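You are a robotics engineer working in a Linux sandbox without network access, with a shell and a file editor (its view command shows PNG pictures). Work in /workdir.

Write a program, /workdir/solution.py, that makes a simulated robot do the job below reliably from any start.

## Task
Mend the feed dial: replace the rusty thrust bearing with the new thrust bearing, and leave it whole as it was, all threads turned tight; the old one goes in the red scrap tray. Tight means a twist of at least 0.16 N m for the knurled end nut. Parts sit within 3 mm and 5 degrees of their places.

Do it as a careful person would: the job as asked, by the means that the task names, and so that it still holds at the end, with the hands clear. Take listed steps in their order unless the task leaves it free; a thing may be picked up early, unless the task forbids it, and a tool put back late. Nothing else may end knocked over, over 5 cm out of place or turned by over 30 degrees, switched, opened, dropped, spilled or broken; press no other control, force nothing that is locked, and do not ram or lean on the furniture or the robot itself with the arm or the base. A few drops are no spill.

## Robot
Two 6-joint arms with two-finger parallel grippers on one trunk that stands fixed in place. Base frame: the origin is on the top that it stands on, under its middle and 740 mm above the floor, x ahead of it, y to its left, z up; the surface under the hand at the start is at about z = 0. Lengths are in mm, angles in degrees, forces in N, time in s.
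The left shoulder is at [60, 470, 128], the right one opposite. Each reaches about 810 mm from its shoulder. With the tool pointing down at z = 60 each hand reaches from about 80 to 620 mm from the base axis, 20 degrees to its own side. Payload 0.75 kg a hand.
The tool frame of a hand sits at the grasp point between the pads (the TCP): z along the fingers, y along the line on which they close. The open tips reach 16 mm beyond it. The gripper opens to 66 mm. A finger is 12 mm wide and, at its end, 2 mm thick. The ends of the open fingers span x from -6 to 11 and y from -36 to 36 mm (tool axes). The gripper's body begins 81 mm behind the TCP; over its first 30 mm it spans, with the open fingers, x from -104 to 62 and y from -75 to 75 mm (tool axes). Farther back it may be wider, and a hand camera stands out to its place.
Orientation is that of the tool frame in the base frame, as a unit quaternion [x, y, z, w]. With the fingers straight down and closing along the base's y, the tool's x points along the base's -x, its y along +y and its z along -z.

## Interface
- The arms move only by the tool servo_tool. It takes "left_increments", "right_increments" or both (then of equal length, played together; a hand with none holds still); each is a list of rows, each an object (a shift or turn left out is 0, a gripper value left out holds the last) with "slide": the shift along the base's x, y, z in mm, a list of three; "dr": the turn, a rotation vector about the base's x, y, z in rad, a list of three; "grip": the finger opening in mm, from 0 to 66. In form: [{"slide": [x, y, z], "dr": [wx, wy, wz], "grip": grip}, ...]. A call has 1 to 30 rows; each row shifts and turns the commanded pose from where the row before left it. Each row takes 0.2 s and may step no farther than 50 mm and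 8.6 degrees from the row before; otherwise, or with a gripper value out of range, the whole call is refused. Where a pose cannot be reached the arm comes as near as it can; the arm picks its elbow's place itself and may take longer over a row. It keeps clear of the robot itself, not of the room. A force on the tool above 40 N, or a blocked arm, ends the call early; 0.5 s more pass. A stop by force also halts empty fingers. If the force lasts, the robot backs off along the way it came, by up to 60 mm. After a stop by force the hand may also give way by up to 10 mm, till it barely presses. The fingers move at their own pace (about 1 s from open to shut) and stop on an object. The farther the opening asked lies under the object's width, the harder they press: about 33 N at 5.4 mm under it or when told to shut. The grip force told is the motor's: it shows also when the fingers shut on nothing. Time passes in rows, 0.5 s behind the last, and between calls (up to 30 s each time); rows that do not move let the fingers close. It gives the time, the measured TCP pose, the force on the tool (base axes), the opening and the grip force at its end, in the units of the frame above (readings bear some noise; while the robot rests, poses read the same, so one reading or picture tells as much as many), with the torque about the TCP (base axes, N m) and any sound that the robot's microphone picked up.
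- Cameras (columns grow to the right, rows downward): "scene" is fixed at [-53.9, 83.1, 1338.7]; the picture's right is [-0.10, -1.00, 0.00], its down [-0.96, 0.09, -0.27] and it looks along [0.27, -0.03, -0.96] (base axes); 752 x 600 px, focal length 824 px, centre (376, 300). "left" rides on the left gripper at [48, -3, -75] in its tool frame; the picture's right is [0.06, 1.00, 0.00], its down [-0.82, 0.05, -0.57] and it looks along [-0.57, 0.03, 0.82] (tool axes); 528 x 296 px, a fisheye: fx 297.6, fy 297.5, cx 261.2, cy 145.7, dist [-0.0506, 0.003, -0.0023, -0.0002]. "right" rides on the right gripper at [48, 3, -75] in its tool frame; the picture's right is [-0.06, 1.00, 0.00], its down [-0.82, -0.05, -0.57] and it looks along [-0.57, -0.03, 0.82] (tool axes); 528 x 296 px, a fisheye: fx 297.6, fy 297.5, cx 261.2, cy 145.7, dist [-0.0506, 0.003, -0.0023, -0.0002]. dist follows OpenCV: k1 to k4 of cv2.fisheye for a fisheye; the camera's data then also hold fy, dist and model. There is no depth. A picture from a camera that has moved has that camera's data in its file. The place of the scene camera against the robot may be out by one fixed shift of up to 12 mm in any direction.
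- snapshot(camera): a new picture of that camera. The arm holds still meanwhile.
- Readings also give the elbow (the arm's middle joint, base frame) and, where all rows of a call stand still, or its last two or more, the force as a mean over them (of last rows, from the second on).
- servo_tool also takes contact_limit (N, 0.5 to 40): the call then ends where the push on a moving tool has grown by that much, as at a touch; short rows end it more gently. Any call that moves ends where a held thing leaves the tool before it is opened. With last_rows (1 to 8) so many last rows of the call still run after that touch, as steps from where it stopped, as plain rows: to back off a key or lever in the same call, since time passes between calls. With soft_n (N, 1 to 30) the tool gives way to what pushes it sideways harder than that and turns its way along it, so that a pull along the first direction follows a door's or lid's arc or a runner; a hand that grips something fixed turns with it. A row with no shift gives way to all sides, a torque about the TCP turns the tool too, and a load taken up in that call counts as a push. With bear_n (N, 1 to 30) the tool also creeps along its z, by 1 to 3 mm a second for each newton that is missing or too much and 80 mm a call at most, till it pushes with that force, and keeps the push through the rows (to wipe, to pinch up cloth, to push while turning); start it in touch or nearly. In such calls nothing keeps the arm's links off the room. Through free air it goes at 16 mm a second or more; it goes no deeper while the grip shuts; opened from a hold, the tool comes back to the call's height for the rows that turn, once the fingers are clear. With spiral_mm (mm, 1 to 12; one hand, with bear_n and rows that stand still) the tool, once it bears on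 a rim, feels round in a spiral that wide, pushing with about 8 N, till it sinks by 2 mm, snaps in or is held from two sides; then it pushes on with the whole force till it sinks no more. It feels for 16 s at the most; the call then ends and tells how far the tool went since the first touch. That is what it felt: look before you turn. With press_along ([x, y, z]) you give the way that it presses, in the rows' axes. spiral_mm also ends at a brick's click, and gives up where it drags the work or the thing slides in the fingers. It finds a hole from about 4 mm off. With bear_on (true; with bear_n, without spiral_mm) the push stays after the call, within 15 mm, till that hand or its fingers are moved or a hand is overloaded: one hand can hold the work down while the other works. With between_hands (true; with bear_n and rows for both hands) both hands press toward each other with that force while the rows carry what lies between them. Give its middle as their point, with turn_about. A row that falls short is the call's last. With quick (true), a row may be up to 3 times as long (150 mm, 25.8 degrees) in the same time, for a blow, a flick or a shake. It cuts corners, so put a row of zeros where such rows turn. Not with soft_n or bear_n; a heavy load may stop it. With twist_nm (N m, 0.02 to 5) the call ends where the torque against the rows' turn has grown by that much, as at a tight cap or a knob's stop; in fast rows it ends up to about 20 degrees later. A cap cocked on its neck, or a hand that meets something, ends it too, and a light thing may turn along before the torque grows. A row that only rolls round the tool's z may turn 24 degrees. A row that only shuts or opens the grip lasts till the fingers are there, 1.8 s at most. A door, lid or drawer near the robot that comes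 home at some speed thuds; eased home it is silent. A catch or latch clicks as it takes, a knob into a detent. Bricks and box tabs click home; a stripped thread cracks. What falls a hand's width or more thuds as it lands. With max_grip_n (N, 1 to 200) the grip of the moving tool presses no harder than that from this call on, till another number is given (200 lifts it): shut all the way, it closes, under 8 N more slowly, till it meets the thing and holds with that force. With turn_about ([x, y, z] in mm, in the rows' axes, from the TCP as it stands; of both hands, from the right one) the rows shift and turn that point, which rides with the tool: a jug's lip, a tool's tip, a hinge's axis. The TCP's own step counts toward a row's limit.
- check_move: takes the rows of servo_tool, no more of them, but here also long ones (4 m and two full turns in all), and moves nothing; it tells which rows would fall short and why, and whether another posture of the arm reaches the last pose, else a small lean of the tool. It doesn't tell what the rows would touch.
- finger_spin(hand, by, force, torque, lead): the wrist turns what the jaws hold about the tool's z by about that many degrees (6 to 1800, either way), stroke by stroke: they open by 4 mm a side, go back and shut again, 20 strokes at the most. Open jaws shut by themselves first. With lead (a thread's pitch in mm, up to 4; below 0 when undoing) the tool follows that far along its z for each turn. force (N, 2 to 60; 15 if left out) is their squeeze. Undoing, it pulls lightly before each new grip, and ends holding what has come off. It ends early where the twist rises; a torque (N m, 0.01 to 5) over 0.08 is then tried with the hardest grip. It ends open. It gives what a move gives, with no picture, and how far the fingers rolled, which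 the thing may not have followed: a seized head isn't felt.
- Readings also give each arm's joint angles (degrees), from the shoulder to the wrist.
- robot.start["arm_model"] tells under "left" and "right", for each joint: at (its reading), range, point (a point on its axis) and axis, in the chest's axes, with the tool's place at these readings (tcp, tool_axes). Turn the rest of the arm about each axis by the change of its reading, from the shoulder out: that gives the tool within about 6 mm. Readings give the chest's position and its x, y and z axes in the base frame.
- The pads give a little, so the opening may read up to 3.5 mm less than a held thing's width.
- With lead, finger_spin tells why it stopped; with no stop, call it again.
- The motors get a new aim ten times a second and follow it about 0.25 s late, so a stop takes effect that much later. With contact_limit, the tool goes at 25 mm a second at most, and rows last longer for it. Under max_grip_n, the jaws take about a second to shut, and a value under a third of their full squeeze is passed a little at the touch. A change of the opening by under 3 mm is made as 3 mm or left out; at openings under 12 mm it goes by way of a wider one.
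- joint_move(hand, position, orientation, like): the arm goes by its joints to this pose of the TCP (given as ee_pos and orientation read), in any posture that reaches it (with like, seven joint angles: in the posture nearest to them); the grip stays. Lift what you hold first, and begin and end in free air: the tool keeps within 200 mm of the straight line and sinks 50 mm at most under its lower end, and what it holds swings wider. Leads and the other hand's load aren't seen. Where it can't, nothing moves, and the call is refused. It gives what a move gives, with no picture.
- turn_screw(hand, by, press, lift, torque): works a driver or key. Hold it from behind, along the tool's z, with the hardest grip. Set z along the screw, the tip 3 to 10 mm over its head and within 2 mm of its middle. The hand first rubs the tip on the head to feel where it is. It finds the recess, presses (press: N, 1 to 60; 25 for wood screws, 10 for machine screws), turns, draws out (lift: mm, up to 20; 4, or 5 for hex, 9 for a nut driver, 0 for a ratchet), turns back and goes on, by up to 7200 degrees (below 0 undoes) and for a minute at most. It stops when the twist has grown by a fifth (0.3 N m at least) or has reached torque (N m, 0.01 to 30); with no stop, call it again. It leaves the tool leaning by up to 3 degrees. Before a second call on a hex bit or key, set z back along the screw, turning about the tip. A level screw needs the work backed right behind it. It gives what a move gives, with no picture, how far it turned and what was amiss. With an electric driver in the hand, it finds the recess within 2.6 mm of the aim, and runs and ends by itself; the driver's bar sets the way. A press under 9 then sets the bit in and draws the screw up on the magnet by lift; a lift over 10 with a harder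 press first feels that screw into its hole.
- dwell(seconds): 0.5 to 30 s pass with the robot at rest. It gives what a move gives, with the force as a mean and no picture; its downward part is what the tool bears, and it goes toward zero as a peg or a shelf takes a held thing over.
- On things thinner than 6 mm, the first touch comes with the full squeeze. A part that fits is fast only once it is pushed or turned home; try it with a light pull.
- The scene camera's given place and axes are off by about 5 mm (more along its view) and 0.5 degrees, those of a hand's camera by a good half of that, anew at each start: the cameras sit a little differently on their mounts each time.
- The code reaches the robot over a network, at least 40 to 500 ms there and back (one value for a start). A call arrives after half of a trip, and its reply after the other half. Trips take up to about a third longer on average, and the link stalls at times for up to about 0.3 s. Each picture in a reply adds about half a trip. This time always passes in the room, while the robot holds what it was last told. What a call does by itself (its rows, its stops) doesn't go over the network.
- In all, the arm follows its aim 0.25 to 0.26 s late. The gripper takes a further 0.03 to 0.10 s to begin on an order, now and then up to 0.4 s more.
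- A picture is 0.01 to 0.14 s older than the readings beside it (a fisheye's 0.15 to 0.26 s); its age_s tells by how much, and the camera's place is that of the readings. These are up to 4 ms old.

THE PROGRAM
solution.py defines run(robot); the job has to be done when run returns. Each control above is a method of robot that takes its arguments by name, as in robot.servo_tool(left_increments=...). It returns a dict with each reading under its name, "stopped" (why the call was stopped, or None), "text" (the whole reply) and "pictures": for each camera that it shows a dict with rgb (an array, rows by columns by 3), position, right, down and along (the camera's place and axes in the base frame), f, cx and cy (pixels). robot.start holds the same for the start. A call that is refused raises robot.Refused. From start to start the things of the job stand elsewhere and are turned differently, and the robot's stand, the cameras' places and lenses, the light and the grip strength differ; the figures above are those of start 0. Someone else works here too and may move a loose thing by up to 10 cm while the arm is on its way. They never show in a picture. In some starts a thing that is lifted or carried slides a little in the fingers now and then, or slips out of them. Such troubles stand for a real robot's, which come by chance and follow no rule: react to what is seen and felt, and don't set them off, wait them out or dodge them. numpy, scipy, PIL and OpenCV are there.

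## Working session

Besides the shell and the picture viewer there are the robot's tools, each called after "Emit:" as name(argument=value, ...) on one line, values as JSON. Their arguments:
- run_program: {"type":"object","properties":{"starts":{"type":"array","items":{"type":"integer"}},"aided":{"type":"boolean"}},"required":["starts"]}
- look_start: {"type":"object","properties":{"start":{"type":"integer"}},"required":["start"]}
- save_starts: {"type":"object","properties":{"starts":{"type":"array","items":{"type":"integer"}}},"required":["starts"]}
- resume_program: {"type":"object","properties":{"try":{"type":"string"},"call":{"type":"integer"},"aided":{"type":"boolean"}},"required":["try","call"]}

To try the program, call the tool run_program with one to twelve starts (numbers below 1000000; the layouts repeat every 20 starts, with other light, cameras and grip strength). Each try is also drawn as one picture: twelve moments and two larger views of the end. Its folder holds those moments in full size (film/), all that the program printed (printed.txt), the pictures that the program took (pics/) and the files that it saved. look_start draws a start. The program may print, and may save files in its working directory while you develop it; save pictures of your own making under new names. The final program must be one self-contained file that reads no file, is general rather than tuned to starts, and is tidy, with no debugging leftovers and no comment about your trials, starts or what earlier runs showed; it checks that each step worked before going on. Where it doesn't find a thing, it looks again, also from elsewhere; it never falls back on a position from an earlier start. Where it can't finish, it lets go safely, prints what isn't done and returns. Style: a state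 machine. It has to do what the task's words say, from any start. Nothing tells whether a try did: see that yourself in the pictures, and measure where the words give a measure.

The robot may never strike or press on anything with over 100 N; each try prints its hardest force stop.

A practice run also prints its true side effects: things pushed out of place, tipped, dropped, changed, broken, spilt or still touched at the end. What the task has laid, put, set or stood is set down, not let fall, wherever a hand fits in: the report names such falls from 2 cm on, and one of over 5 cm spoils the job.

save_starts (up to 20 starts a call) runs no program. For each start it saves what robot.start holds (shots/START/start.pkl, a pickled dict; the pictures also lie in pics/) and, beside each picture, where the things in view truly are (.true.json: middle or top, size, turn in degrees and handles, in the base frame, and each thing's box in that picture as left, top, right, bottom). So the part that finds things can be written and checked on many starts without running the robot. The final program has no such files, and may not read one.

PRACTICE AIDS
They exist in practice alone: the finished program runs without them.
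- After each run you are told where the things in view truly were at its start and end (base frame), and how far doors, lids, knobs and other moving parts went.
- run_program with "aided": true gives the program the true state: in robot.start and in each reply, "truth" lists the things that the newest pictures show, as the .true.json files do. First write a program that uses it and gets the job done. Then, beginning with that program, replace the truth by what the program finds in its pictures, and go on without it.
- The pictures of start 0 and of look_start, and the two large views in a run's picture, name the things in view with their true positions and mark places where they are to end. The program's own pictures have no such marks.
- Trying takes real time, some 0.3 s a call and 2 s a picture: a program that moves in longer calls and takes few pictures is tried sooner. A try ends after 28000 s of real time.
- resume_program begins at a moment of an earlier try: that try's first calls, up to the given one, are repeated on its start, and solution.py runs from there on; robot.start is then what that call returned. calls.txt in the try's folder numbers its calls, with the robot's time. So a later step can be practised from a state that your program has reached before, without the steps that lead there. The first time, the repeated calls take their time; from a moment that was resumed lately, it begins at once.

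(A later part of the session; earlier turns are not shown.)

```bash
cd /workdir; cat src/00_head* src/10_math* src/20_picture* src/30_shapes*
```

```text
"""Replaces the thrust bearing of the feed dial.

The dial is taken apart from the top (nut, crank, lock ring, drum, bearing), the rusty
bearing goes into the scrap tray, and the stack is built up again on the new one. The
hands' true poses come from fitting known shapes to the pictures of their cameras.
"""
from collections import Counter, namedtuple
from enum import Enum, auto
from itertools import islice

import cv2
import numpy as np
from numpy.linalg import norm
from scipy.spatial.transform import Rotation

# ---------------------------------------------------------------------------
# Frames (4 x 4 matrices, mm)
# ---------------------------------------------------------------------------
EY, EZ = np.eye(3)[1:]


def frame(place=(0, 0, 0), axes=None):
    pose = np.eye(4)
    pose[:3, 3] = place
    if axes is not None:
        pose[:3, :3] = axes
    return pose


def rotation(vector):
    return cv2.Rodrigues(np.asarray(vector, float))[0]


def turn_of(axes):
    """The rotation vector of a rotation matrix."""
    return Rotation.from_matrix(axes[:3, :3]).as_rotvec()


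def upright(place, yaw=0.0):
    return frame(place, rotation(EZ * np.radians(yaw)))


def pitched(degrees):
    return frame(axes=rotation(EY * np.radians(degrees)))


def inverse(pose):
    return frame(-pose[:3, :3].T @ pose[:3, 3], pose[:3, :3].T)


def carry(pose, points):
    return np.asarray(points, float) @ pose[:3, :3].T + pose[:3, 3]


def nudged(pose, twist):
    """The pose shifted, and turned about its own origin, in the outer frame's axes."""
    return frame(pose[:3, 3] + twist[:3], rotation(twist[3:]) @ pose[:3, :3])


def shifted(pose, shift):
    return frame(pose[:3, 3] + shift, pose[:3, :3])


def gap(goal, pose):
    """The twist that nudges pose onto goal."""
    return np.r_[goal[:3, 3] - pose[:3, 3], turn_of(goal[:3, :3] @ pose[:3, :3].T)]


def yaw_of(pose):
    return np.degrees(np.arctan2(-pose[0, 1], pose[1, 1]))


def lean_of(pose):
    return np.degrees(np.arccos(min(1.0, abs(pose[2, 2]))))


def wrap(angle, period=360.0):
    return (angle + period / 2) % period - period / 2


def unit(vectors):
    return vectors / np.maximum(norm(vectors, axis=-1, keepdims=True), 1e-9)


def circle(count):
    angles = np.linspace(0, 2 * np.pi, count, endpoint=False)
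    return np.c_[np.cos(angles), np.sin(angles), 0 * angles]


def spread(shifts, turns):
    """Covariance of a twist from deviations in mm and degrees, one for all axes or one each."""
    return np.diag(np.r_[np.ones(3) * shifts, np.ones(3) * np.radians(turns)] ** 2)


def lever(arm):
    """Maps a twist about one point to the same motion about the point `arm` away."""
    matrix = np.eye(6)
    matrix[:3, 3:] = np.cross(np.eye(3), arm).T
    return matrix


# ---------------------------------------------------------------------------
# Pictures, and fitting the outline of a known shape to their edges
# ---------------------------------------------------------------------------
class Picture:
    """One camera picture. `pose` is the best knowledge of where the camera was."""

    def __init__(self, data):
        self.rgb = data["rgb"].astype(np.float32)
        self.size = np.array(self.rgb.shape[1::-1])
        self.focal = np.array([data["f"], data.get("fy", data["f"])])
        self.centre = np.array([data["cx"], data["cy"]])
        self.dist = data["dist"] if data.get("model") == "fisheye" else None
        axes = np.array([data["right"], data["down"], data["along"]]).T
        self.told = frame(data["position"], Rotation.from_matrix(axes).as_matrix())
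        self.pose = self.told
        self.side = self.slopes = None
        self.hidden = np.zeros(self.rgb.shape[:2], np.uint8)
        self.smooth = cv2.GaussianBlur(self.rgb, (0, 0), 0.7)

    def _bend(self, angle):
        return angle * np.polyval([*self.dist[::-1], 1], angle ** 2)

    def lens(self, points):
        """Pixels of points given in the camera's frame."""
        side, depth = points[..., :2], points[..., 2:]
        if self.dist is None:
            return self.centre + self.focal * side / np.maximum(depth, 1.0)
        angle = np.arctan2(norm(side, axis=-1, keepdims=True), depth)
        return self.centre + self.focal * unit(side) * self._bend(np.minimum(angle, 1.45))

    def project(self, points):
        return self.lens(carry(inverse(self.pose), points))

    def rays(self, pixels):
        """Directions of pixels in the base frame."""
        side = (np.asarray(pixels, float) - self.centre) / self.focal
        bent = norm(side, axis=-1, keepdims=True)
        angle = np.arctan(bent) if self.dist is None else bent
        for _ in range(0 if self.dist is None else 8):
            angle = angle + bent - self._bend(angle)
        rays = np.concatenate([unit(side) * np.sin(angle), np.cos(angle)], -1)
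        return rays @ self.pose[:3, :3].T

    def on_level(self, pixels, height):
        rays, eye = self.rays(pixels), self.pose[:3, 3]
        return eye + rays * (height - eye[2]) / np.minimum(rays[..., 2:], -1e-3)

    def shows(self, pixels, margin=2):
        inside = np.all((pixels >= margin) & (pixels <= self.size - 1 - margin), axis=-1)
        cells = np.clip(np.rint(pixels), 0, self.size - 1).astype(int)
        return inside & (self.hidden[cells[..., 1], cells[..., 0]] == 0)

    def sample(self, pixels, image=None):
        image = self.smooth if image is None else image
        flat = np.asarray(pixels, np.float32).reshape(-1, 2)
        count = len(flat)
        grid = np.resize(flat, (count // 1024 + 1, 1024, 2))
        values = cv2.remap(image, grid, None, cv2.INTER_LINEAR, borderMode=cv2.BORDER_REPLICATE)
        return values.reshape(-1, *image.shape[2:])[:count].reshape(pixels.shape[:-1] + image.shape[2:])

    def hide(self, corners):
        """Blank out a convex body, with a small margin."""
        points = np.linspace(*np.broadcast_arrays(corners[:, None], corners[None]), 6)
        hull = cv2.convexHull(np.rint(self.project(points.reshape(-1, 3))).astype(np.int32))
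        cv2.fillConvexPoly(self.hidden, hull, 1)
        cv2.polylines(self.hidden, [hull], True, 1, 4)

    def top_view(self, places, height):
        """The picture as it lies on a level plane, and where it shows that plane."""
        pixels = self.project(np.dstack([places, np.full(places.shape[:2], height)]))
        return self.sample(pixels), self.shows(pixels)


def grain(image, shown, blur):
    """Direction of the edges as a doubled angle, of length near 1 on clear ones."""
    along_u = cv2.Sobel(image, cv2.CV_32F, 1, 0, scale=1 / 8)
    along_v = cv2.Sobel(image, cv2.CV_32F, 0, 1, scale=1 / 8)
    uu, vv, uv = ((a * b).sum(2) for a, b in ((along_u, along_u), (along_v, along_v), (along_u, along_v)))
    field = np.dstack([uu - vv, 2 * uv]) / (uu + vv + 30.0)[..., None]
    return cv2.GaussianBlur(field * shown[..., None], (0, 0), blur)


def doubled(normals):
    return np.c_[normals[:, 0] ** 2 - normals[:, 1] ** 2, 2 * normals[:, 0] * normals[:, 1]]


class Shape:
    """Edges and solids of a rigid thing in its own frame.

    rings (x, y, z, radius) are level circles; walls (x, y, radius, foot, top) are
    upright cylinders that show an outline; lines (from, to, facing) are straight
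    edges, seen only from the side they face, or from all sides if that is zero;
    solids (x, y, radius, foot, top) are cylinders that hide what lies behind them.
    """

    def __init__(self, rings=(), walls=(), lines=(), solids=()):
        self.rings, self.walls, self.lines, self.solids = map(list, (rings, walls, lines, solids))

    def __add__(self, other):
        return Shape(self.rings + other.rings, self.walls + other.walls,
                     self.lines + other.lines, self.solids + other.solids)

    def at(self, pose):
        """The same shape, carried to an upright pose."""
        def moved(cylinders):
            return [(*carry(pose, (x, y, 0))[:2], radius, foot + pose[2, 3], top + pose[2, 3])
                    for x, y, radius, foot, top in cylinders]
        return Shape([(*carry(pose, ring[:3]), ring[3]) for ring in self.rings], moved(self.walls),
                     [(*carry(pose, line[:2]), pose[:3, :3] @ line[2]) for line in self.lines],
                     moved(self.solids))

    def edges(self, eye, pitch):
        """Points along all edges as seen from eye, with their directions."""
        points, tangents = [np.zeros((0, 3))], [np.zeros((0, 3))]
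        lines = [(start, end) for start, end, facing in self.lines if np.dot(eye - start, facing) >= 0]
        for x, y, z, radius in self.rings:
            outward = circle(max(12, int(2 * np.pi * radius / pitch)))
            points.append((x, y, z) + radius * outward)
            tangents.append(np.cross(EZ, outward))
        for x, y, radius, foot, top in self.walls:
            distance = np.hypot(eye[0] - x, eye[1] - y)
            for side in (-1, 1) if distance > 1.15 * radius else ():
                angle = np.arctan2(eye[1] - y, eye[0] - x) + side * np.arccos(radius / distance)
                rim = (x + radius * np.cos(angle), y + radius * np.sin(angle))
                lines.append(((*rim, foot), (*rim, top)))
        for start, end in np.reshape(lines, (-1, 2, 3)):
            count = max(2, int(norm(end - start) / pitch))
            points.append(start + np.outer((np.arange(count) + 0.5) / count, end - start))
            tangents.append(np.tile(unit(end - start), (count, 1)))
        return np.vstack(points), np.vstack(tangents)

    @property
    def extent(self):
        return norm(self.edges(EZ * 1e4, 10)[0][:, :2], axis=1).max()

    def hides(self, points, eye, margin=-0.3):
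        hidden = np.zeros(len(points), bool)
        ray = eye - points
        rise = np.where(abs(ray[:, 2]) < 1e-6, 1e-6, ray[:, 2])
        for x, y, radius, foot, top in self.solids:
            ends = (np.array([[foot - margin], [top + margin]]) - points[:, 2]) / rise
            first, last = np.maximum(ends.min(0), 0), np.minimum(ends.max(0), 1)
            offset = points[:, :2] - (x, y)
            nearest = -(offset * ray[:, :2]).sum(1) / np.maximum((ray[:, :2] ** 2).sum(1), 1e-9)
            passing = offset + np.clip(nearest, first, last)[:, None] * ray[:, :2]
            hidden |= (first < last) & (norm(passing, axis=1) < radius + margin)
        return hidden


def outline(picture, shape, pose, screens=(), step=2.5):
    """The visible edge points of a shape: in its frame, as pixels, and their normals."""
    eye = carry(inverse(pose), picture.pose[:3, 3])
    points, tangents = shape.edges(eye, step * max(norm(eye) - 40, 80) / picture.focal[0])
    seen = ~shape.hides(points, eye)
    for screen, screen_pose in screens:
        into = inverse(screen_pose)
        seen &= ~screen.hides(carry(into @ pose, points), carry(into, picture.pose[:3, 3]), 1.0)
    pixels = picture.project(carry(pose, points))
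    along = unit(picture.project(carry(pose, points + 0.1 * tangents)) - pixels)
    seen &= picture.shows(pixels)
    return points[seen], pixels[seen], (along[:, ::-1] * (1, -1))[seen]


def nearest_edges(picture, pixels, normals, reach):
    """For each pixel, the offset of the best edge along its normal, and its contrast."""
    steps = np.arange(-reach - 1.0, reach + 1.01, 0.5)
    across = pixels[:, None] + steps[:, None] * normals[:, None]
    along = (normals[:, ::-1] * (1, -1))[:, None]
    profile = sum(picture.sample(across + k * along) for k in (-1, 0, 1)) / 3
    slope = norm(profile[:, 2:] - profile[:, :-2], axis=2)
    before, here, after = slope[:, :-2], slope[:, 1:-1], slope[:, 2:]
    merit = np.sqrt(here) * np.exp(-0.5 * (steps[2:-2] / (0.75 * reach)) ** 2)
    merit *= (here >= before) & (here > after)
    rows, best = np.arange(len(pixels)), merit.argmax(1)
    before, here, after = before[rows, best], here[rows, best], after[rows, best]
    fraction = 0.5 * (before - after) / np.minimum(before - 2 * here + after, -1e-6)
    return steps[2:-2][best] + 0.5 * np.clip(fraction, -1, 1), here * (merit[rows, best] > 0)


Fit = namedtuple("Fit", "pose information share count")


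def fit_shape(picture, shape, guess, doubt, screens=(), reaches=(5, 3.5, 2.5, 1.5, 1.5), start=None):
    """Move a shape from a guess of covariance `doubt` onto the picture's edges."""
    pose = guess if start is None else start
    prior = np.linalg.inv(doubt)
    probes = np.diag([0.01] * 3 + [1e-4] * 3)
    for reach in reaches:
        points, pixels, normals = outline(picture, shape, pose, screens)
        if len(points) < 8:
            return Fit(guess, np.zeros((6, 6)), 0.0, 0)
        offsets, contrast = nearest_edges(picture, pixels, normals, reach)
        targets = pixels + offsets[:, None] * normals
        trust = contrast ** 2 / (contrast ** 2 + 25.0) * (contrast > 2.5)
        slopes = np.stack([((picture.project(carry(nudged(pose, probe), points)) - pixels)
                            * normals).sum(1) / probe.sum() for probe in probes], 1)
        for scale in (0.6 * reach, 0.4 * reach, 0.3 * reach):
            misses = ((targets - picture.project(carry(pose, points))) * normals).sum(1)
            weights = trust / (1 + (misses / scale) ** 2) ** 2 / max(scale, 1.0) ** 2
            information = slopes.T @ (weights[:, None] * slopes)
            pull = slopes.T @ (weights * misses) + prior @ gap(guess, pose)
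            pose = nudged(pose, np.linalg.solve(information + prior, pull))
    return Fit(pose, information, float(np.mean(trust * (abs(misses) < 0.9))), len(points))


def match_map(field, pixels, normals, shifts):
    """How well an outline agrees with the picture's grain under each of some shifts."""
    cells = np.rint(pixels + shifts[:, None]).astype(int)
    inside = np.all((cells >= 0) & (cells < field.shape[1::-1]), axis=2)
    cells[~inside] = 0
    return ((field[cells[..., 1], cells[..., 0]] * doubled(normals)).sum(2) * inside).mean(1)


def square_grid(half, step):
    ticks = np.arange(-(half // step), half // step + 1) * step
    return np.stack(np.meshgrid(ticks, ticks), -1)


def best_apart(scores, places, count, apart):
    """Indices of the highest scores whose places lie at least `apart` from each other."""
    scores, chosen = np.array(scores, float), []
    while len(chosen) < count and np.isfinite(scores).any():
        chosen.append(int(scores.argmax()))
        scores[norm(places - places[chosen[-1]], axis=1) < apart] = -np.inf
    return chosen


def seek_shape(picture, shape, guess, doubt, screens=(), tries=4):
    """Like fit_shape, but first looks for the outline all over the range of the doubt."""
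    points, pixels, normals = outline(picture, shape, guess, screens)
    if len(points) < 8:
        return Fit(guess, np.zeros((6, 6)), 0.0, 0)
    middle, eye = carry(guess, points.mean(0)), picture.pose[:3, 3]
    arm = lever(middle - guess[:3, 3])[:3]
    sway = np.sqrt(np.linalg.eigvalsh(arm @ doubt @ arm.T)[-1]) * picture.focal[0] / norm(middle - eye)
    shifts = square_grid(np.clip(2.5 * sway, 4, 60), 2).reshape(-1, 2)
    scores = match_map(grain(picture.smooth, picture.hidden == 0, 2), pixels, normals, shifts)
    fits = []
    for index in best_apart(scores, shifts, tries, 4):
        here, there = picture.rays(picture.project(middle) + np.outer((0, 1), shifts[index]))
        pull = doubt @ arm.T
        gain = pull @ np.linalg.inv(arm @ pull + 1e4 * np.outer(here, here) + 1e-3 * np.eye(3))
        start = nudged(guess, gain @ ((there - here) * norm(middle - eye)))
        fits.append(fit_shape(picture, shape, guess, doubt, screens, (4, 3, 2, 1.5, 1.5), start))
        if sway > 8:
            fits.append(fit_shape(picture, shape, guess, doubt, screens, (8, 6, 4, 3, 2, 1.5, 1.5), start))
    return max(fits, key=lambda fit: fit.share)


def likely_poses(picture, shape, rest, middle, half, yaws, count=5):
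    """Poses on a square of the table at which the edges of a shape at rest agree best with the picture."""
    cell, zenith = 1.5, carry(inverse(rest), EZ * 1e4)
    places = middle[:2] + square_grid(half, cell)
    points, tangents = shape.edges(zenith, cell)
    seen = (abs(tangents @ rest[2, :3]) < 0.7) & ~shape.hides(points, zenith)
    points, normals = carry(rest, points[seen]), unit(np.cross(tangents[seen] @ rest[:3, :3].T, EZ))
    span = int(norm(points[:, :2], axis=1).max() / cell) + 1
    scores = np.zeros((len(yaws), *places.shape[:2]), np.float32)
    levels = np.rint(points[:, 2] / 4)
    for level in (levels == each for each in np.unique(levels)):
        field = cv2.split(grain(*picture.top_view(places, points[level, 2].mean()), 0.8))
        for score, yaw in zip(scores, yaws):
            turn = upright((0, 0, 0), yaw)
            cells = np.rint(carry(turn, points[level]) / cell).astype(int) + span
            for layer, weights in zip(field, doubled(carry(turn, normals[level])).T):
                kernel = np.zeros((2 * span + 1, 2 * span + 1), np.float32)
                np.add.at(kernel, (cells[:, 1], cells[:, 0]), weights)
                score += cv2.filter2D(layer, -1, kernel, borderType=cv2.BORDER_CONSTANT)
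    places, best_yaws = places.reshape(-1, 2), scores.argmax(0).ravel()
    return [upright((*places[index], 0), yaws[best_yaws[index]]) @ rest
            for index in best_apart(scores.max(0).ravel(), places, count, 12)]


def tint(colours):
    """Red and blue against green, whatever the brightness."""
    logs = np.log(colours + 12)
    return logs[..., ::2] - logs[..., 1:2]


def is_red(colours):
    return (tint(colours)[..., 0] > 0.35) & (tint(colours)[..., 1] > -0.22)


def is_yellow(colours):
    return tint(colours)[..., 1] < -0.33


def colours_round(picture, pose, radius, height=0.0):
    """The colours that a picture shows on a circle about a pose."""
    pixels = picture.project(carry(pose, radius * circle(32) + height * EZ))
    return picture.sample(pixels)[picture.shows(pixels)]


# ---------------------------------------------------------------------------
# Shapes: the gripper's fingers, the dial and its parts
# ---------------------------------------------------------------------------
CORNERS = np.array([(1, 1), (1, -1), (-1, -1), (-1, 1)])
HEXAGON = circle(6)[:, :2]


def finger_edges(width):
    """The three straight edges that each finger shows its camera, in the tool frame."""
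    edges = np.array([[(6.8, 0.0, 15.9), (-0.8, 0.0, 15.9)],
                      [(-2.4, 0.15, 14.1), (-13.2, 3.1, -16.4)],
                      [(8.45, 3.25, 13.8), (11.9, 10.05, -2.9)]]) + (0, width / 2, 0)
    return Shape(lines=[(*edge, np.zeros(3)) for edge in (*edges, *(edges * (1, -1, 1)))])


def finger_hulls(width):
    hull = np.array([(8, 0, 16), (-1.8, 0, 16), (8, 2.4, 16), (-14.5, 3.4, -20), (12.4, 11, -5),
                     (-25.5, 5, -55), (17.5, 25, -30), (20.5, 70, -50), (-25.5, 70, -62)]) + (0, width / 2, 0)
    return hull, hull * (1, -1, 1)


def hand_underside(width):
    """Points all over the side of the hand that faces the work, in the tool frame."""
    body = square_grid(104, 8).reshape(-1, 2)
    body = body[(body[:, 0] <= 64) & (abs(body[:, 1]) <= 76)]
    camera = (48, 0, -58) + np.vstack([20 * circle(12), 10 * circle(6)])
    finger = np.vstack([np.linspace((x, width / 2 + 2, 16), (3 * x, width / 4 + 58, -55), 12) for x in (-7, 0, 8)])
    return np.vstack([np.c_[body, np.full(len(body), -81)], camera, finger, finger * (1, -1, 1)])


def polygon(corners, height, facing=0):
    """A level, convex outline; its sides show from without (1), within (-1) or anywhere (0)."""
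    corners = np.c_[corners, np.full(len(corners), height)]
    lines = []
    for start, end in zip(corners, np.roll(corners, 1, axis=0)):
        outward = np.cross(end - start, EZ)
        lines.append((start, end, facing * outward * np.sign(outward @ (start - corners.mean(0)))))
    return lines


def disc(radius, height, bevel=0.0):
    return Shape(rings=[(0, 0, 0, radius), (0, 0, height, radius - bevel), (0, 0, height, 6.25), (0, 0, 0, 6.25)],
                 walls=[(0, 0, radius, 1, height - 1)], solids=[(0, 0, radius - 0.4, 0, height - 0.3)])


def bolt(place):
    return polygon(place + 7.5 * HEXAGON, 18.2, -1) + polygon(place + 6.7 * HEXAGON, 12, 1)


BASE = Shape(
    lines=(polygon(CORNERS * (44.2, 60), 12.3, -1) + polygon(CORNERS * (43.9, 58.3), 10.8, 1)
           + polygon(CORNERS * (44.6, 58.9), 0, 1) + [line for at in CORNERS * (32, 47) for line in bolt(at)]),
    walls=[(0, 0, 22.6, 22, 54), (0, 0, 29.7, 63, 69), (0, 0, 5.5, 72, 131), (0, 0, 3.8, 136, 146)],
    rings=[(0, 0, 70, 29.8), (0, 0, 148, 3.1)],
    solids=[(0, 0, 21.5, 12, 62), (0, 0, 29.3, 62, 70), (0, 0, 5.2, 70, 133), (0, 0, 3.4, 133, 147.7)])
BEARING = disc(17.0, 12, 0.3)
DRUM = disc(27.85, 22)
RING = disc(18.6, 12)
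CRANK = Shape(
    rings=[(0, 0, 18.9, 14.5), (0, 0, 18.9, 6.25), (0, 0, 0, 14.9), (0, 35, 18.4, 8), (0, -50, 54, 4)],
    walls=[(0, 0, 14.8, 1, 18), (0, 35, 11.9, 7, 14), (0, -50, 7.1, 38, 48), (0, -50, 9, 5, 12)],
    solids=[(0, 0, 14.3, 0, 18.6), (0, 35, 11.7, 4, 15), (0, 35, 8.5, 15, 18.2), (0, -50, 8.7, 3, 15),
            (0, -50, 5.5, 15, 32), (0, -50, 6.8, 32, 52)] + [(0, y, 5.5, 4, 15) for y in range(-42, 25, 6)])
NUT = Shape(rings=[(0, 0, 18, 13.4), (0, 0, 18, 4.45), (0, 0, 5, 13.6), (0, 0, 0, 9), (0, 0, 0, 4.45)],
            walls=[(0, 0, 13.7, 6, 17)], solids=[(0, 0, 8.8, 0, 5), (0, 0, 13.2, 5, 17.7)])
PLATE_SIDES, PLATE_TOP = np.array([89.0, 120.0]), 12.0
TRAY_SIDES = np.array([130.0, 100.0])
TRAY_FLOOR, TRAY_RIM = 4.0, 25.0
TRAY = Shape(lines=polygon(CORNERS * (TRAY_SIDES / 2 - 0.5), TRAY_RIM - 0.5))
```

```bash
cd /workdir; cat src/40_parts* src/50_chain* src/55_belief*
```

```text
FLANGE, SHOULDER, SPINDLE_TOP = 70.0, 133.0, 148.0
PITCH = 1.25
THREAD_LENGTH = 7.5


class Where(Enum):
    SPINDLE = auto()
    HAND = auto()
    TABLE = auto()
    TRAY = auto()
    LOST = auto()


class Finish(Enum):
    """Tint of a surface, and half the logarithm of its brightness against the table's."""
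    STEEL = (0.0, 0.02, 0.08)
    BLACK = (0.0, 0.05, -0.33)
    RUST = (0.52, -0.3, -0.15)
    BRASS = (0.12, -0.7, 0.08)


TILTS = (-46, -20, -10, 0, 10, 20, 34)  # of the hand about its closing line; beyond them it meets the table


class Part:
    """A part of the dial, and what is known of its whereabouts.

    Standing, it is gripped at the height `pad[1]`, `pad[0]` along the fingers' width. After a fall
    it may lie turned about its y by one of `pitches`; it is then gripped by `handle` (point, width).
    """

    def __init__(self, name, shape, finish, level, pad, keeps_yaw=False, pitches=(90,), handle=None):
        self.name, self.shape, self.finish, self.pad, self.keeps_yaw = name, shape, finish, pad, keeps_yaw
        self.radius, self.height = shape.walls[0][2], shape.rings[0][2] or shape.rings[1][2]
        self.span = max(np.hypot(x, y) + radius for x, y, radius, _, _ in shape.solids)
        self.round = self.span < self.radius + 1
        self.pitches, self.handle = pitches, handle or (pad[1] * EZ, 2 * self.radius)
        self.seat = frame(level * EZ)
        self.where = Where.SPINDLE
        self.on_dial = self.seat
        self.on_table, self.floor, self.pitch = frame(), 0.0, 0
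        self.identified, self.false_finds = True, []
        self.in_hand = self.gripped = None

    @property
    def seated(self):
        miss = gap(self.on_dial, self.seat)
        return abs(miss[2]) < 2.5 and (self.round or abs(np.degrees(miss[5])) < 3.5)

    @property
    def width(self):
        return self.handle[1] if self.pitch else 2 * self.radius

    @property
    def opening(self):
        return min(66.0, self.width + 16)

    def fills(self, width):
        return abs(width + 0.7 - self.width) < 3.5

    def rest(self, pitch):
        return shifted(pitched(pitch), {0: 0, 90: self.radius, 180: self.height}[abs(pitch)] * EZ)

    def at_rest(self, pose, floor):
        """The pose and the pitch in which the part comes to rest from a pose."""
        axis = pose[:3, 2]
        ahead = unit(axis * (1, 1, 0) if self.round and abs(axis[2]) < 0.7 else np.cross(pose[:3, 1], EZ))
        pitch = 90 * round(np.degrees(np.arctan2(axis @ ahead, axis[2])) / 90)
        return upright((*pose[:2, 3], floor), np.degrees(np.arctan2(ahead[1], ahead[0]))) @ self.rest(pitch), pitch

    def lay(self, pose, floor):
        (self.on_table, self.pitch), self.floor = self.at_rest(pose, floor), floor

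    def grasp(self, yaw, tilt=0.0, pitch=0):
        """The hand's pose in the part's frame, with the pads across its middle."""
        level = frame(self.handle[0] if pitch else self.pad[1] * EZ) @ pitched(-pitch)
        return level @ hand_pose((0, 0, 0), yaw) @ pitched(tilt) @ frame((-self.pad[0], 0, -10))

    def grasps(self, tilts=(0,), pitch=0):
        yaws = (0, 180) if abs(pitch) == 90 else range(0, 360, 15) if self.round else (90, 270)
        return [self.grasp(yaw, tilt, pitch) for tilt in tilts for yaw in yaws]

    def attitude(self, in_hand):
        """The rest, as near to standing as the hand's tilt allows, in which to put the part down; and its pitch."""
        standing = np.degrees(np.arctan2(in_hand[0, 2], -in_hand[2, 2]))
        tilts = wrap(standing + np.array([0, 90, -90, 180]))
        tilt = next(tilt for tilt in tilts if TILTS[0] - 15 < tilt < TILTS[-1] + 15)
        pose = hand_pose((0, 0, 0), 0) @ pitched(np.clip(tilt, TILTS[0], TILTS[-1])) @ in_hand
        rest, pitch = self.at_rest(pose, 0)
        return frame((rest[2, 3] + 0.25 * abs(wrap(np.degrees(np.arccos(pose[2, 2] * 0.9999)), 90))) * EZ,
                     pose[:3, :3]), pitch

    def face(self, picture, pose):
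        """The colours of the upper face, or of the side where that is up."""
        height = self.height * (0.6 + 0.4 * pose[2, 2])
        return np.vstack([colours_round(picture, pose, radius, height)
                          for radius in (self.radius / 2 + 3, self.radius - 2.5)])

    def has_its_finish(self, picture, pose):
        face = self.face(picture, pose)
        ground = colours_round(picture, frame((*pose[:2, 3], 0)), self.radius + 14)
        if min(len(face), len(ground)) < 6:
            return False
        face, ground = np.median(face, axis=0), np.median(ground, axis=0)
        seen = np.r_[tint(face), 0.5 * np.log((face.sum() + 1) / (ground.sum() + 1))]
        return min(Finish, key=lambda finish: norm(seen - finish.value)) is self.finish


# ---------------------------------------------------------------------------
# The arms: kinematics, and where a hand truly is
# ---------------------------------------------------------------------------
DOWN = np.diag([-1.0, 1.0, -1.0])
JOINTS = [0, 1, 3, 4, 5, 6]


def hand_pose(place, yaw, lean=(0, 0, 0)):
    """Fingers down, the camera looking toward `yaw`, then leant by a rotation vector."""
    return frame(place, rotation(lean) @ rotation(EZ * np.radians(yaw)) @ DOWN)


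def yaw_and_lean(pose):
    axis = np.cross(-EZ, pose[:3, 2])
    lean = unit(axis) * np.arctan2(norm(axis), -pose[2, 2])
    return yaw_of(rotation(-lean) @ pose[:3, :3] @ DOWN), lean


class Chain:
    """The six joints of one arm."""

    def __init__(self, model, chest):
        self.rest = np.radians(model["at"])[JOINTS]
        self.limits = np.radians(model["range"])[JOINTS]
        self.points = carry(chest, model["point"])[JOINTS]
        self.axes = unit(np.array(model["axis"])[JOINTS] @ chest[:3, :3].T)
        self.tool = chest @ frame(model["tcp"], Rotation.from_matrix(np.transpose(model["tool_axes"])).as_matrix())
        self.shoulder = self.points[1]
        self.length = norm(self.points[2] - self.points[1]) + norm(self.points[4] - self.points[2])
        self.hand_length = norm(self.tool[:3, 3] - self.points[4])

    def forward(self, angles):
        """The tool's pose, and each joint's point and axis."""
        link, points, axes = np.eye(4), [], []
        for point, axis, turn in zip(self.points, self.axes, angles - self.rest):
            points.append(carry(link, point))
            axes.append(link[:3, :3] @ axis)
            link = link @ frame(point, rotation(axis * turn)) @ frame(-point)
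        return link @ self.tool, np.array(points), np.array(axes)

    def jacobian(self, angles):
        tool, points, axes = self.forward(angles)
        return np.vstack([np.cross(axes, tool[:3, 3] - points).T, axes.T])

    def weight_torques(self, angles):
        """The torque (N m) that the arm's own weight puts on each joint, roughly."""
        tool, points, axes = self.forward(angles)
        masses = [(1, (points[1] + points[2]) / 2), (2, (points[2] + points[4]) / 2),
                  (5, points[4] + 60 * tool[:3, 2] - 15 * tool[:3, 0])]
        return 0.01 * sum((np.cross(axes, place - points) @ -EZ) * (np.arange(6) <= last) for last, place in masses)

    def heading(self, place):
        return np.degrees(np.arctan2(place[1] - self.shoulder[1], place[0] - self.shoulder[0]))

    def unwound(self, yaw, place):
        """The same yaw as the wrist meets it, within half a turn of the arm's heading."""
        return self.heading(place) + wrap(yaw - self.heading(place))

    def slack(self, pose):
        """How many mm the arm is short of being stretched."""
        return self.length - norm(pose[:3, 3] - self.hand_length * pose[:3, 2] - self.shoulder)

    def solve(self, pose, angles=None):
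        """Joint angles for a pose, elbow up; as near as possible where it is out of reach."""
        if angles is None:
            heading = np.radians(self.heading(pose[:3, 3]))
            roll = np.radians(wrap(yaw_and_lean(pose)[0] - np.degrees(heading)))
            sense = np.sign(self.axes[0, 2])
            angles = np.array([sense * heading, 0.4, 1.2, 0.0, 1.6, -sense * roll])
        scale = np.array([1, 1, 1, 300, 300, 300])
        for _ in range(25):
            miss = scale * gap(pose, self.forward(angles)[0])
            if norm(miss) < 0.01:
                break
            slopes = scale[:, None] * self.jacobian(angles)
            step = np.linalg.solve(slopes.T @ slopes + 30 * np.eye(6), slopes.T @ miss)
            angles = angles + step / max(1.0, 2.5 * abs(step).max())
            angles[2] = max(angles[2], 0.03)
        return angles

    def reaches(self, pose, spare=8.0):
        if self.slack(pose) < spare:
            return False
        angles = self.solve(pose)
        margins = np.minimum(angles - self.limits[:, 0], self.limits[:, 1] - angles)
        return bool(np.all(margins > np.radians([5, 0.25 * spare, 0, 5, 0.25 * spare, 8])))




Sight = namedtuple("Sight", "pose share count picture slopes doubt weight information")


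def merit(sight):
    return (sight.share - 0.3) * sight.count


class Belief:
    """One Kalman filter for where the hands, the scene camera and the dial truly are.

    An arm's state: six joint offsets, the give of each joint under weight, a shift of
    its foot, and a small twist of the fingers against the wrist.
    """

    SPANS = {"left": slice(0, 21), "right": slice(21, 42), "scene": slice(42, 48), "dial": slice(48, 51)}

    def __init__(self):
        arm = np.r_[np.radians([1, 1.2, 1.5, 3, 3, 3, 0, 0.15, 0.2, 0.5, 0.5, 0]), 5, 5, 4,
                    0.5, 0.4, 0.5, np.radians([0.25, 0.25, 0.25])]
        drift = np.r_[np.radians([0.02, 0.02, 0.02, 0.05, 0.05, 0.05]), np.zeros(6), 0.2, 0.2, 0.2, np.zeros(6)]
        self.state = np.zeros(51)
        self.doubt = np.diag(np.r_[arm, arm, 8, 8, 10, np.radians([0.5, 0.5, 0.5]), 20, 20, np.radians(10)] ** 2)
        self.first_doubt = self.doubt.copy()
        self.drift = np.diag(np.r_[drift, drift, np.zeros(9)] ** 2)

    def __getitem__(self, name):
        return self.state[self.SPANS[name]]

    def placed(self, name, slopes):
        """Slopes against one span of the state, as slopes against all of it."""
        full = np.zeros((6, len(self.state)))
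        full[:, self.SPANS[name]] = slopes
        return full

    @property
    def dial(self):
        x, y, yaw = self["dial"]
        return upright((x, y, 0), np.degrees(yaw))

    def sight(self, picture, shape, guess, own, screens=(), on_dial=False):
        """Fit a shape near a guess; `own` is the doubt of the thing's pose itself."""
        carried = lever(guess[:3, 3] - picture.pose[:3, 3])
        slopes = -carried @ picture.slopes + on_dial * self.placed("dial", np.eye(6)[:, [0, 1, 5]])
        depth = np.r_[guess[:3, 3] - picture.pose[:3, 3], 0, 0, 0] * 0.3 / shape.extent  # from blurred edges
        noise = carried @ spread(0.3, 0.12) @ carried.T + np.outer(depth, depth)
        doubt = slopes @ self.doubt @ slopes.T + own + noise
        fit = seek_shape(picture, shape, guess, doubt, screens)
        weight = np.linalg.solve(doubt, gap(fit.pose, guess))
        return Sight(nudged(guess, own @ weight), fit.share, fit.count, picture, slopes, doubt, weight, fit.information)

    def learn(self, sight):
        """Take in what a sight tells, and correct its picture's pose."""
        cross = self.doubt @ sight.slopes.T
        change = cross @ sight.weight
        noise = np.linalg.inv(0.5 * sight.information + 1e-6 * np.eye(6))
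        self.state = self.state + change
        self.doubt = self.doubt - cross @ np.linalg.solve(sight.doubt + noise, cross.T) + self.drift
        sight.picture.pose = nudged(sight.picture.pose, sight.picture.slopes @ change)

    def loosen(self, side):
        """Be less sure of an arm."""
        span = self.SPANS[side]
        self.doubt = self.doubt.copy()
        self.doubt[span, span] += 0.08 * self.first_doubt[span, span]

    def scene_picture(self, data):
        picture = Picture(data)
        picture.pose, picture.slopes = nudged(picture.told, self["scene"]), self.placed("scene", np.eye(6))
        return picture
```

```bash
cd /workdir; cat src/60_arm* src/70_table*
```

```text
class Setback(Exception):
    """A step has not worked; the job goes on from what is known of the parts."""


class Arm:
    """One arm with its hand and camera. All poses given to it and by it are true poses."""

    CRUISE = 205.0
    PRELOAD = 8.0  # about the strain that bearing down leaves
    FRICTION = np.radians([0.06, 0.65, 0.25, 0.1, 0.15, 0.08])

    def __init__(self, robot, side, belief):
        self.robot, self.side, self.belief = robot, side, belief
        start = robot.start
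        chest = frame(start["chest position"], Rotation.from_matrix(np.transpose(start["chest axes"])).as_matrix())
        self.chain = Chain(start["arm_model"][side], chest)
        self.sense = np.zeros(6)  # which way each joint has last turned
        self.strain = np.zeros(3)  # how far the command has gone beyond a hand that is held back
        self.aim = None  # the z axis of the commanded pose, while it is known
        self.load = None
        self.calibrated = False
        self.outward = np.sign(self.chain.shoulder[1])
        self.take(start)
        picture = Picture(start["pictures"][side])
        self.told_mount = self.mount = inverse(self.read) @ picture.told
        self.mount_share = 0.0
        self.find_mount(picture)

    # -- where the hand is --------------------------------------------------
    def take(self, reply):
        side = self.side
        self.read = frame(reply[f"{side}_ee_pos"], Rotation.from_quat(reply[f"{side}_orientation"]).as_matrix())
        self.angles = self.chain.solve(self.read, np.radians(reply[f"{side}_joint angles"])[JOINTS])
        self.width = reply[f"{side}_width"]
        self.push = reply[f"{side}_force"][2]
        self.stop = reply.get("stopped") or ""

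    def bend(self, angles):
        errors = self.belief[self.side]
        return errors[:6] + errors[6:12] * self.chain.weight_torques(angles)

    @property
    def pose(self):
        errors = self.belief[self.side]
        wrist = self.chain.forward(self.angles + self.bend(self.angles))[0]
        return shifted(wrist, errors[12:15]) @ nudged(np.eye(4), errors[15:])

    @property
    def yaw(self):
        return yaw_and_lean(self.pose)[0]

    def winding(self, pose):
        """How far the wrist is rolled from its middle at a pose, anticlockwise from above."""
        return wrap(yaw_and_lean(pose)[0] - self.chain.heading(pose[:3, 3]))

    def wrist_for(self, pose):
        errors = self.belief[self.side]
        return shifted(pose @ inverse(nudged(np.eye(4), errors[15:])), -errors[12:15])

    def reaches(self, pose, spare=6.0):
        return self.chain.reaches(self.wrist_for(pose), spare)

    def underside(self, pose, width):
        """Points under the hand and the forearm at a pose."""
        joints = self.chain.forward(self.chain.solve(self.wrist_for(pose)))[1]
        return np.vstack([carry(pose, hand_underside(width)), np.linspace(joints[2], joints[4], 40) - 40 * EZ])

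    def drawn_in(self, pose, spare=18):
        """The pose, drawn toward the shoulder as far as it takes to reach it."""
        inward = unit((self.chain.shoulder - pose[:3, 3]) * (1, 1, 0))
        for _ in range(200):
            if self.chain.slack(self.wrist_for(pose)) >= spare:
                break
            pose = shifted(pose, 2 * inward)
        return pose

    # -- the camera ---------------------------------------------------------
    def find_mount(self, picture):
        """Find how the camera sits on the hand from where it sees the open fingers."""
        picture.pose = self.told_mount
        fingers, guess = finger_edges(self.width), frame((1.5, 0, 0))
        rough = max((seek_shape(picture, fingers, shifted(guess, depth * self.told_mount[:3, 2]), spread(3.2, 0.25))
                     for depth in range(-12, 13, 3)), key=lambda fit: fit.share)
        fit = fit_shape(picture, fingers, guess, spread(2.5, 0.25), reaches=(2, 1.5, 1.5), start=rough.pose)
        if fit.share > self.mount_share:
            self.mount, self.mount_share = inverse(fit.pose) @ self.told_mount, fit.share

    def look(self):
        """A picture with the fingers and their load blanked out; the load is measured first."""
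        picture = Picture(self.robot.snapshot(camera=self.side)["pictures"][self.side])
        if self.mount_share < 0.85 and self.width > 60 and not self.load:
            self.find_mount(picture)
        self.angles = self.chain.solve(picture.told @ inverse(self.told_mount), self.angles)
        tool, jacobian = self.pose, self.chain.jacobian(self.angles + self.bend(self.angles))
        picture.side, picture.pose, picture.slopes = self.side, tool @ self.mount, self.belief.placed(self.side, 0)
        for hull in finger_hulls(self.width):
            picture.hide(carry(tool, hull))
        if self.load:
            self.measure_load(picture)
        slopes = np.hstack([jacobian, jacobian * self.chain.weight_torques(self.angles),
                            np.eye(6)[:, :3], np.kron(np.eye(2), tool[:3, :3])])
        picture.slopes = self.belief.placed(self.side, lever(picture.pose[:3, 3] - tool[:3, 3]) @ slopes)
        return picture

    def look_from(self, pose):
        """Go to a pose and look, with empty fingers open wide."""
        self.travel(pose)
        if not self.load and self.width < 60:
            self.grip(66)
        return self.look()

    def measure_load(self, picture):
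        """The load is taken to sit much as it was gripped, unless it has clearly slid."""
        part, tool = self.load, self.pose
        axes = np.kron(np.eye(2), tool[:3, :3])
        firm, slid = (self.belief.sight(picture, part.shape, tool @ part.gripped, axes @ doubt @ axes.T)
                      for doubt in (spread((1.2, 0.7, 0.6), (0.2, 0.25, 2)), spread((4, 0.7, 4), (1, 7, 3))))
        if slid.share > max(firm.share + 0.14, 0.4):
            part.in_hand = part.gripped = inverse(tool) @ slid.pose
        elif firm.share > 0.4:
            part.in_hand = inverse(tool) @ firm.pose
        for x, y, radius, foot, top in part.shape.solids:
            rim = (x, y, 0) + (radius + 1) * circle(10)
            picture.hide(carry(tool @ part.in_hand, np.vstack([rim + foot * EZ, rim + top * EZ])))

    # -- moving -------------------------------------------------------------
    def play(self, rows, **settings):
        """Run rows; False if the robot ended them early."""
        self.strain = np.zeros(3)
        for first in range(0, len(rows), 30):
            batch = rows[first:first + 30]
            reply = self.robot.servo_tool(**{f"{self.side}_increments": batch}, **settings)
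            self.take(reply)
            if self.stop:
                self.sense, self.aim = np.zeros(6), self.read[:3, 2]
            elif "out of reach" in reply["text"]:
                self.aim = None
            elif self.aim is not None:
                for row in batch:
                    self.aim = rotation(row.get("dr", np.zeros(3))) @ self.aim
            if self.load and not self.load.fills(self.width):
                part, self.load = self.load, None
                part.where, part.on_table = Where.LOST, self.pose @ part.in_hand
                raise Setback(f"the {part.name} has slipped out of the fingers")
            if self.stop:
                return False
        return True

    def path(self, goals, step):
        """Joint readings along straight lines through the goals."""
        path, pose = [self.angles], self.pose
        for goal in goals:
            ends = []
            for end in (pose, goal):
                yaw, lean = yaw_and_lean(end)
                ends.append(np.r_[end[:3, 3], self.chain.unwound(yaw, end[:3, 3]), lean])
            way = ends[1] - ends[0]
            count = int(np.ceil(max(1, norm(way[:3]) / step, (abs(way[3]) + np.degrees(norm(way[4:]))) / 7.5)))
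            for at in np.linspace(*ends, count + 1)[1:]:
                angles = self.chain.solve(self.wrist_for(hand_pose(at[:3], at[3], at[4:])), path[-1])
                path.append(angles - self.bend(angles - self.bend(angles)))
            pose = goal

    def rows(self, path):
        """Rows along a path; where a joint turns back, they first take up its friction."""
        rows, lead, pose = [], np.zeros(6), self.chain.forward(path[0])[0]
        for before, after in zip(path, path[1:]):
            sense = np.where(abs(after - before) > np.radians(0.06), np.sign(after - before), self.sense)
            lead, self.sense = lead + (sense - self.sense) * self.FRICTION, sense
            twist = gap(self.chain.forward(after + lead)[0], pose)
            count = int(np.ceil(max(1, norm(twist[:3]) / 48, np.degrees(norm(twist[3:])) / 8.4)))
            rows += [{"slide": (twist[:3] / count).tolist(), "dr": (twist[3:] / count).tolist()}] * count
            pose = nudged(pose, twist)
        return rows

    def move(self, *goals, step=30, **settings):
        return self.play(self.rows(self.path(goals, step)), **settings)

    def over(self, pose, height=CRUISE):
        return self.drawn_in(shifted(pose, EZ * max(0, height - pose[2, 3])))

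    def travel(self, goal):
        """Go to a pose by way of a height that clears the dial."""
        if not (self.move(self.over(self.pose), self.over(goal)) and self.move(self.drawn_in(goal, 8), step=20)):
            raise Setback(f"the {self.side} arm was stopped on its way")

    def rest(self):
        place = np.array([230, 430 * self.outward, 320])
        if norm(self.pose[:3, 3] - place) > 50:
            self.travel(hand_pose(place, -40 * self.outward))

    def settle(self, goal, within=0.6, tries=6):
        """Correct what the soft joints fall short by."""
        for _ in range(tries):
            miss = gap(goal, self.pose)
            if max(norm(miss[:2]), abs(miss[2]) / 2, 0.7 * np.degrees(norm(miss[3:]))) < within:
                return True
            if not self.move(nudged(self.pose, 0.4 * miss), nudged(self.pose, 0.8 * miss)) or abs(self.push) > 20:
                break
        return False

    def creep(self, goal, stride, play=0.0):
        """Go straight up or down in short calls; False where something bars the way.

        Sideways errors are left alone within `play` and while the hand stalls, so as not to fight a guide.
        """
        way, strain, stalled = np.sign(goal[2, 3] - self.pose[2, 3]), np.zeros(3), False
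        for _ in range(40):
            before, step = self.pose, gap(goal, self.pose)
            if way * step[2] < 1.0:
                return True
            step[:2] *= max(0.0, 1 - play / max(norm(step[:2]), 1e-6))
            step[2] = np.clip(step[2], -stride, stride)
            step[3:] *= 0.5
            if stalled:
                step = np.r_[3 * way * EZ, 0, 0, 0]
            if not self.move(nudged(before, step), step=4):
                break
            short = gap(nudged(before, step), self.pose)[:3]
            stalled = short[2] / step[2] > 0.75
            self.strain = strain = (strain + short) * (short[2] / step[2] > 0.25)
            if way * strain[2] > (12 if way < 0 else 20) or not -19 < self.push < 13:
                break
        return False

    def rise(self, height, stride=20):
        """Go straight up to a height; False where the hand is held back."""
        way = height - self.pose[2, 3]
        return way < 0 or self.creep(self.drawn_in(shifted(self.pose, way * EZ), 8), stride, play=0.5)

    def feel_for_hole(self):
        """Circle on a rim till the load drops over it; False if it does not."""
        height = self.pose[2, 3]
        self.play([{"slide": (-self.strain).tolist()}])
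        self.play([{}] * 3, bear_n=5, spiral_mm=3)
        self.sense, self.strain = np.zeros(6), -self.PRELOAD * EZ
        return self.pose[2, 3] < height - 1.5

    def grip(self, width):
        """Set the fingers, with the strain taken back first so that the hand stays where it is."""
        ease = [{"slide": (-self.strain).tolist()}] * bool(norm(self.strain) > 1)
        self.play(ease + [{"grip": float(np.clip(width, 0, 66))}])

    def seize(self, part, pose):
        """Shut the fingers on a part that stands at a pose."""
        self.grip(0)
        if not part.fills(self.width):
            self.grip(part.opening)
            raise Setback(f"the fingers did not close on the {part.name}")
        part.in_hand = part.gripped = inverse(self.pose) @ pose
        part.in_hand[1, 3] = 0
        self.load, part.where = part, Where.HAND

    @property
    def foot(self):
        """The height of the load's underside."""
        return (self.pose @ self.load.in_hand)[2, 3]

    def release(self, where):
        """Let the load go where it is, and tell its pose."""
        part, self.load = self.load, None
        part.on_table, part.where = self.pose @ part.in_hand, where
        self.grip(min(part.opening, self.width + 11))
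        return part.on_table

    def fix_aim(self):
        """Set the command to the reading, so that its z axis is known. The hand sags by it."""
        if self.aim is None:
            self.take(self.robot.joint_move(hand=self.side, position=self.read[:3, 3].tolist(),
                                            orientation=Rotation.from_matrix(self.read[:3, :3]).as_quat().tolist()))
            self.sense, self.aim = np.zeros(6), self.read[:3, 2]

    def roll(self, degrees, step, **settings):
        """Turn the last joint alone, clockwise as seen from above."""
        axis = self.read[:3, 2] if self.aim is None else self.aim
        count = max(1, int(np.ceil(abs(degrees) / step)))
        self.sense = np.zeros(6)
        return self.play([{"dr": (axis * np.radians(degrees / count)).tolist()}] * count, **settings)


# ---------------------------------------------------------------------------
# The table: where it is bare, how high things stand on it, and the tray
# ---------------------------------------------------------------------------
class Table:
    MIDDLE = np.array([320.0, 0.0])
    CELL = 4.0
    POST = Shape(solids=[(0, 0, 45, 0, 60), (0, 0, 32, 0, 600)])

    def __init__(self):
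        self.places = self.MIDDLE + square_grid(440, self.CELL)
        self.free = np.zeros(self.places.shape[:2], bool)

    def within(self, middle, radius):
        return norm(self.places - middle[:2], axis=2) <= radius

    def inside(self, pose, half_sides):
        return np.all(abs((self.places - pose[:2, 3]) @ pose[:2, :2]) <= half_sides, axis=2)

    def bare(self, picture):
        """The cells in which a picture shows the table's green, and all that it shows."""
        colours, shown = picture.top_view(self.places, 0.0)
        redness = tint(colours)[..., 0]
        green = shown & (redness < -0.06) & (colours.sum(2) > 120)
        if green.sum() < 100:
            return np.zeros_like(shown), shown
        usual = np.median(colours[green & (redness < np.percentile(redness[green], 10) + 0.07)], axis=0)
        like = (norm(tint(colours) - tint(usual), axis=2) < 0.08) & (colours.sum(2) > 0.35 * usual.sum())
        return shown & like, shown

    def add(self, picture):
        bare = self.bare(picture)[0].astype(np.uint8)
        self.free |= cv2.morphologyEx(cv2.medianBlur(bare, 3), cv2.MORPH_OPEN, np.ones((3, 3))) > 0

    def clearance(self, blocked):
        return self.CELL * cv2.distanceTransform((~blocked).astype(np.uint8), cv2.DIST_L2, 5)

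    def relief(self, things):
        """Heights from (cells, height) of known things; all else may rise steeply from its rim."""
        known, heights = self.free.copy(), np.zeros(self.free.shape, np.float32)
        for cells, height in things:
            known |= cells
            heights = np.maximum(heights, cells * np.float32(height))
        return np.maximum(heights, np.minimum(2.75 * self.clearance(known), 270))

    def columns(self, shape, pose):
        """The cells under each solid of a shape, with its height there."""
        lying = abs(pose[2, 2]) < 0.7
        return [(self.within(end, radius + 2), end[2] + radius * lying) for x, y, radius, foot, top in shape.solids
                for end in carry(pose, [(x, y, foot), (x, y, top)])]

    def crowding(self, heights):
        """A measure of how near some points come to the things on the table."""
        layers = []
        for margin, weight in ((4, 10.0), (12, 1.0), (24, 0.1)):
            size = 2 * int(margin / self.CELL) + 1
            kernel = cv2.getStructuringElement(cv2.MORPH_ELLIPSE, (size, size))
            layers.append((cv2.dilate(heights + np.float32(margin) * (heights > 0), kernel), weight))

        def measure(points):
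            columns, rows = np.clip(np.rint((points[:, :2] - self.places[0, 0]) / self.CELL),
                                    0, len(heights) - 1).astype(int).T
            return sum(weight * np.sum(points[:, 2] < layer[rows, columns]) for layer, weight in layers)
        return measure


def find_tray(picture):
    """The pose of a red rectangle of the tray's size, or None."""
    cell = 2.0
    places = Table.MIDDLE + square_grid(440, cell)
    colours, shown = picture.top_view(places, 0.7 * TRAY_RIM)
    red = cv2.morphologyEx((is_red(colours) & shown).astype(np.uint8), cv2.MORPH_OPEN, np.ones((3, 3)))
    for contour in cv2.findContours(red, cv2.RETR_EXTERNAL, cv2.CHAIN_APPROX_SIMPLE)[0]:
        middle, sides, yaw = cv2.minAreaRect(contour)
        if np.all(abs(cell * np.sort(sides)[::-1] - TRAY_SIDES) < 18):
            return upright((*(places[0, 0] + cell * np.array(middle)), 0), yaw + 90 * (sides[0] < sides[1]))
    return None
```

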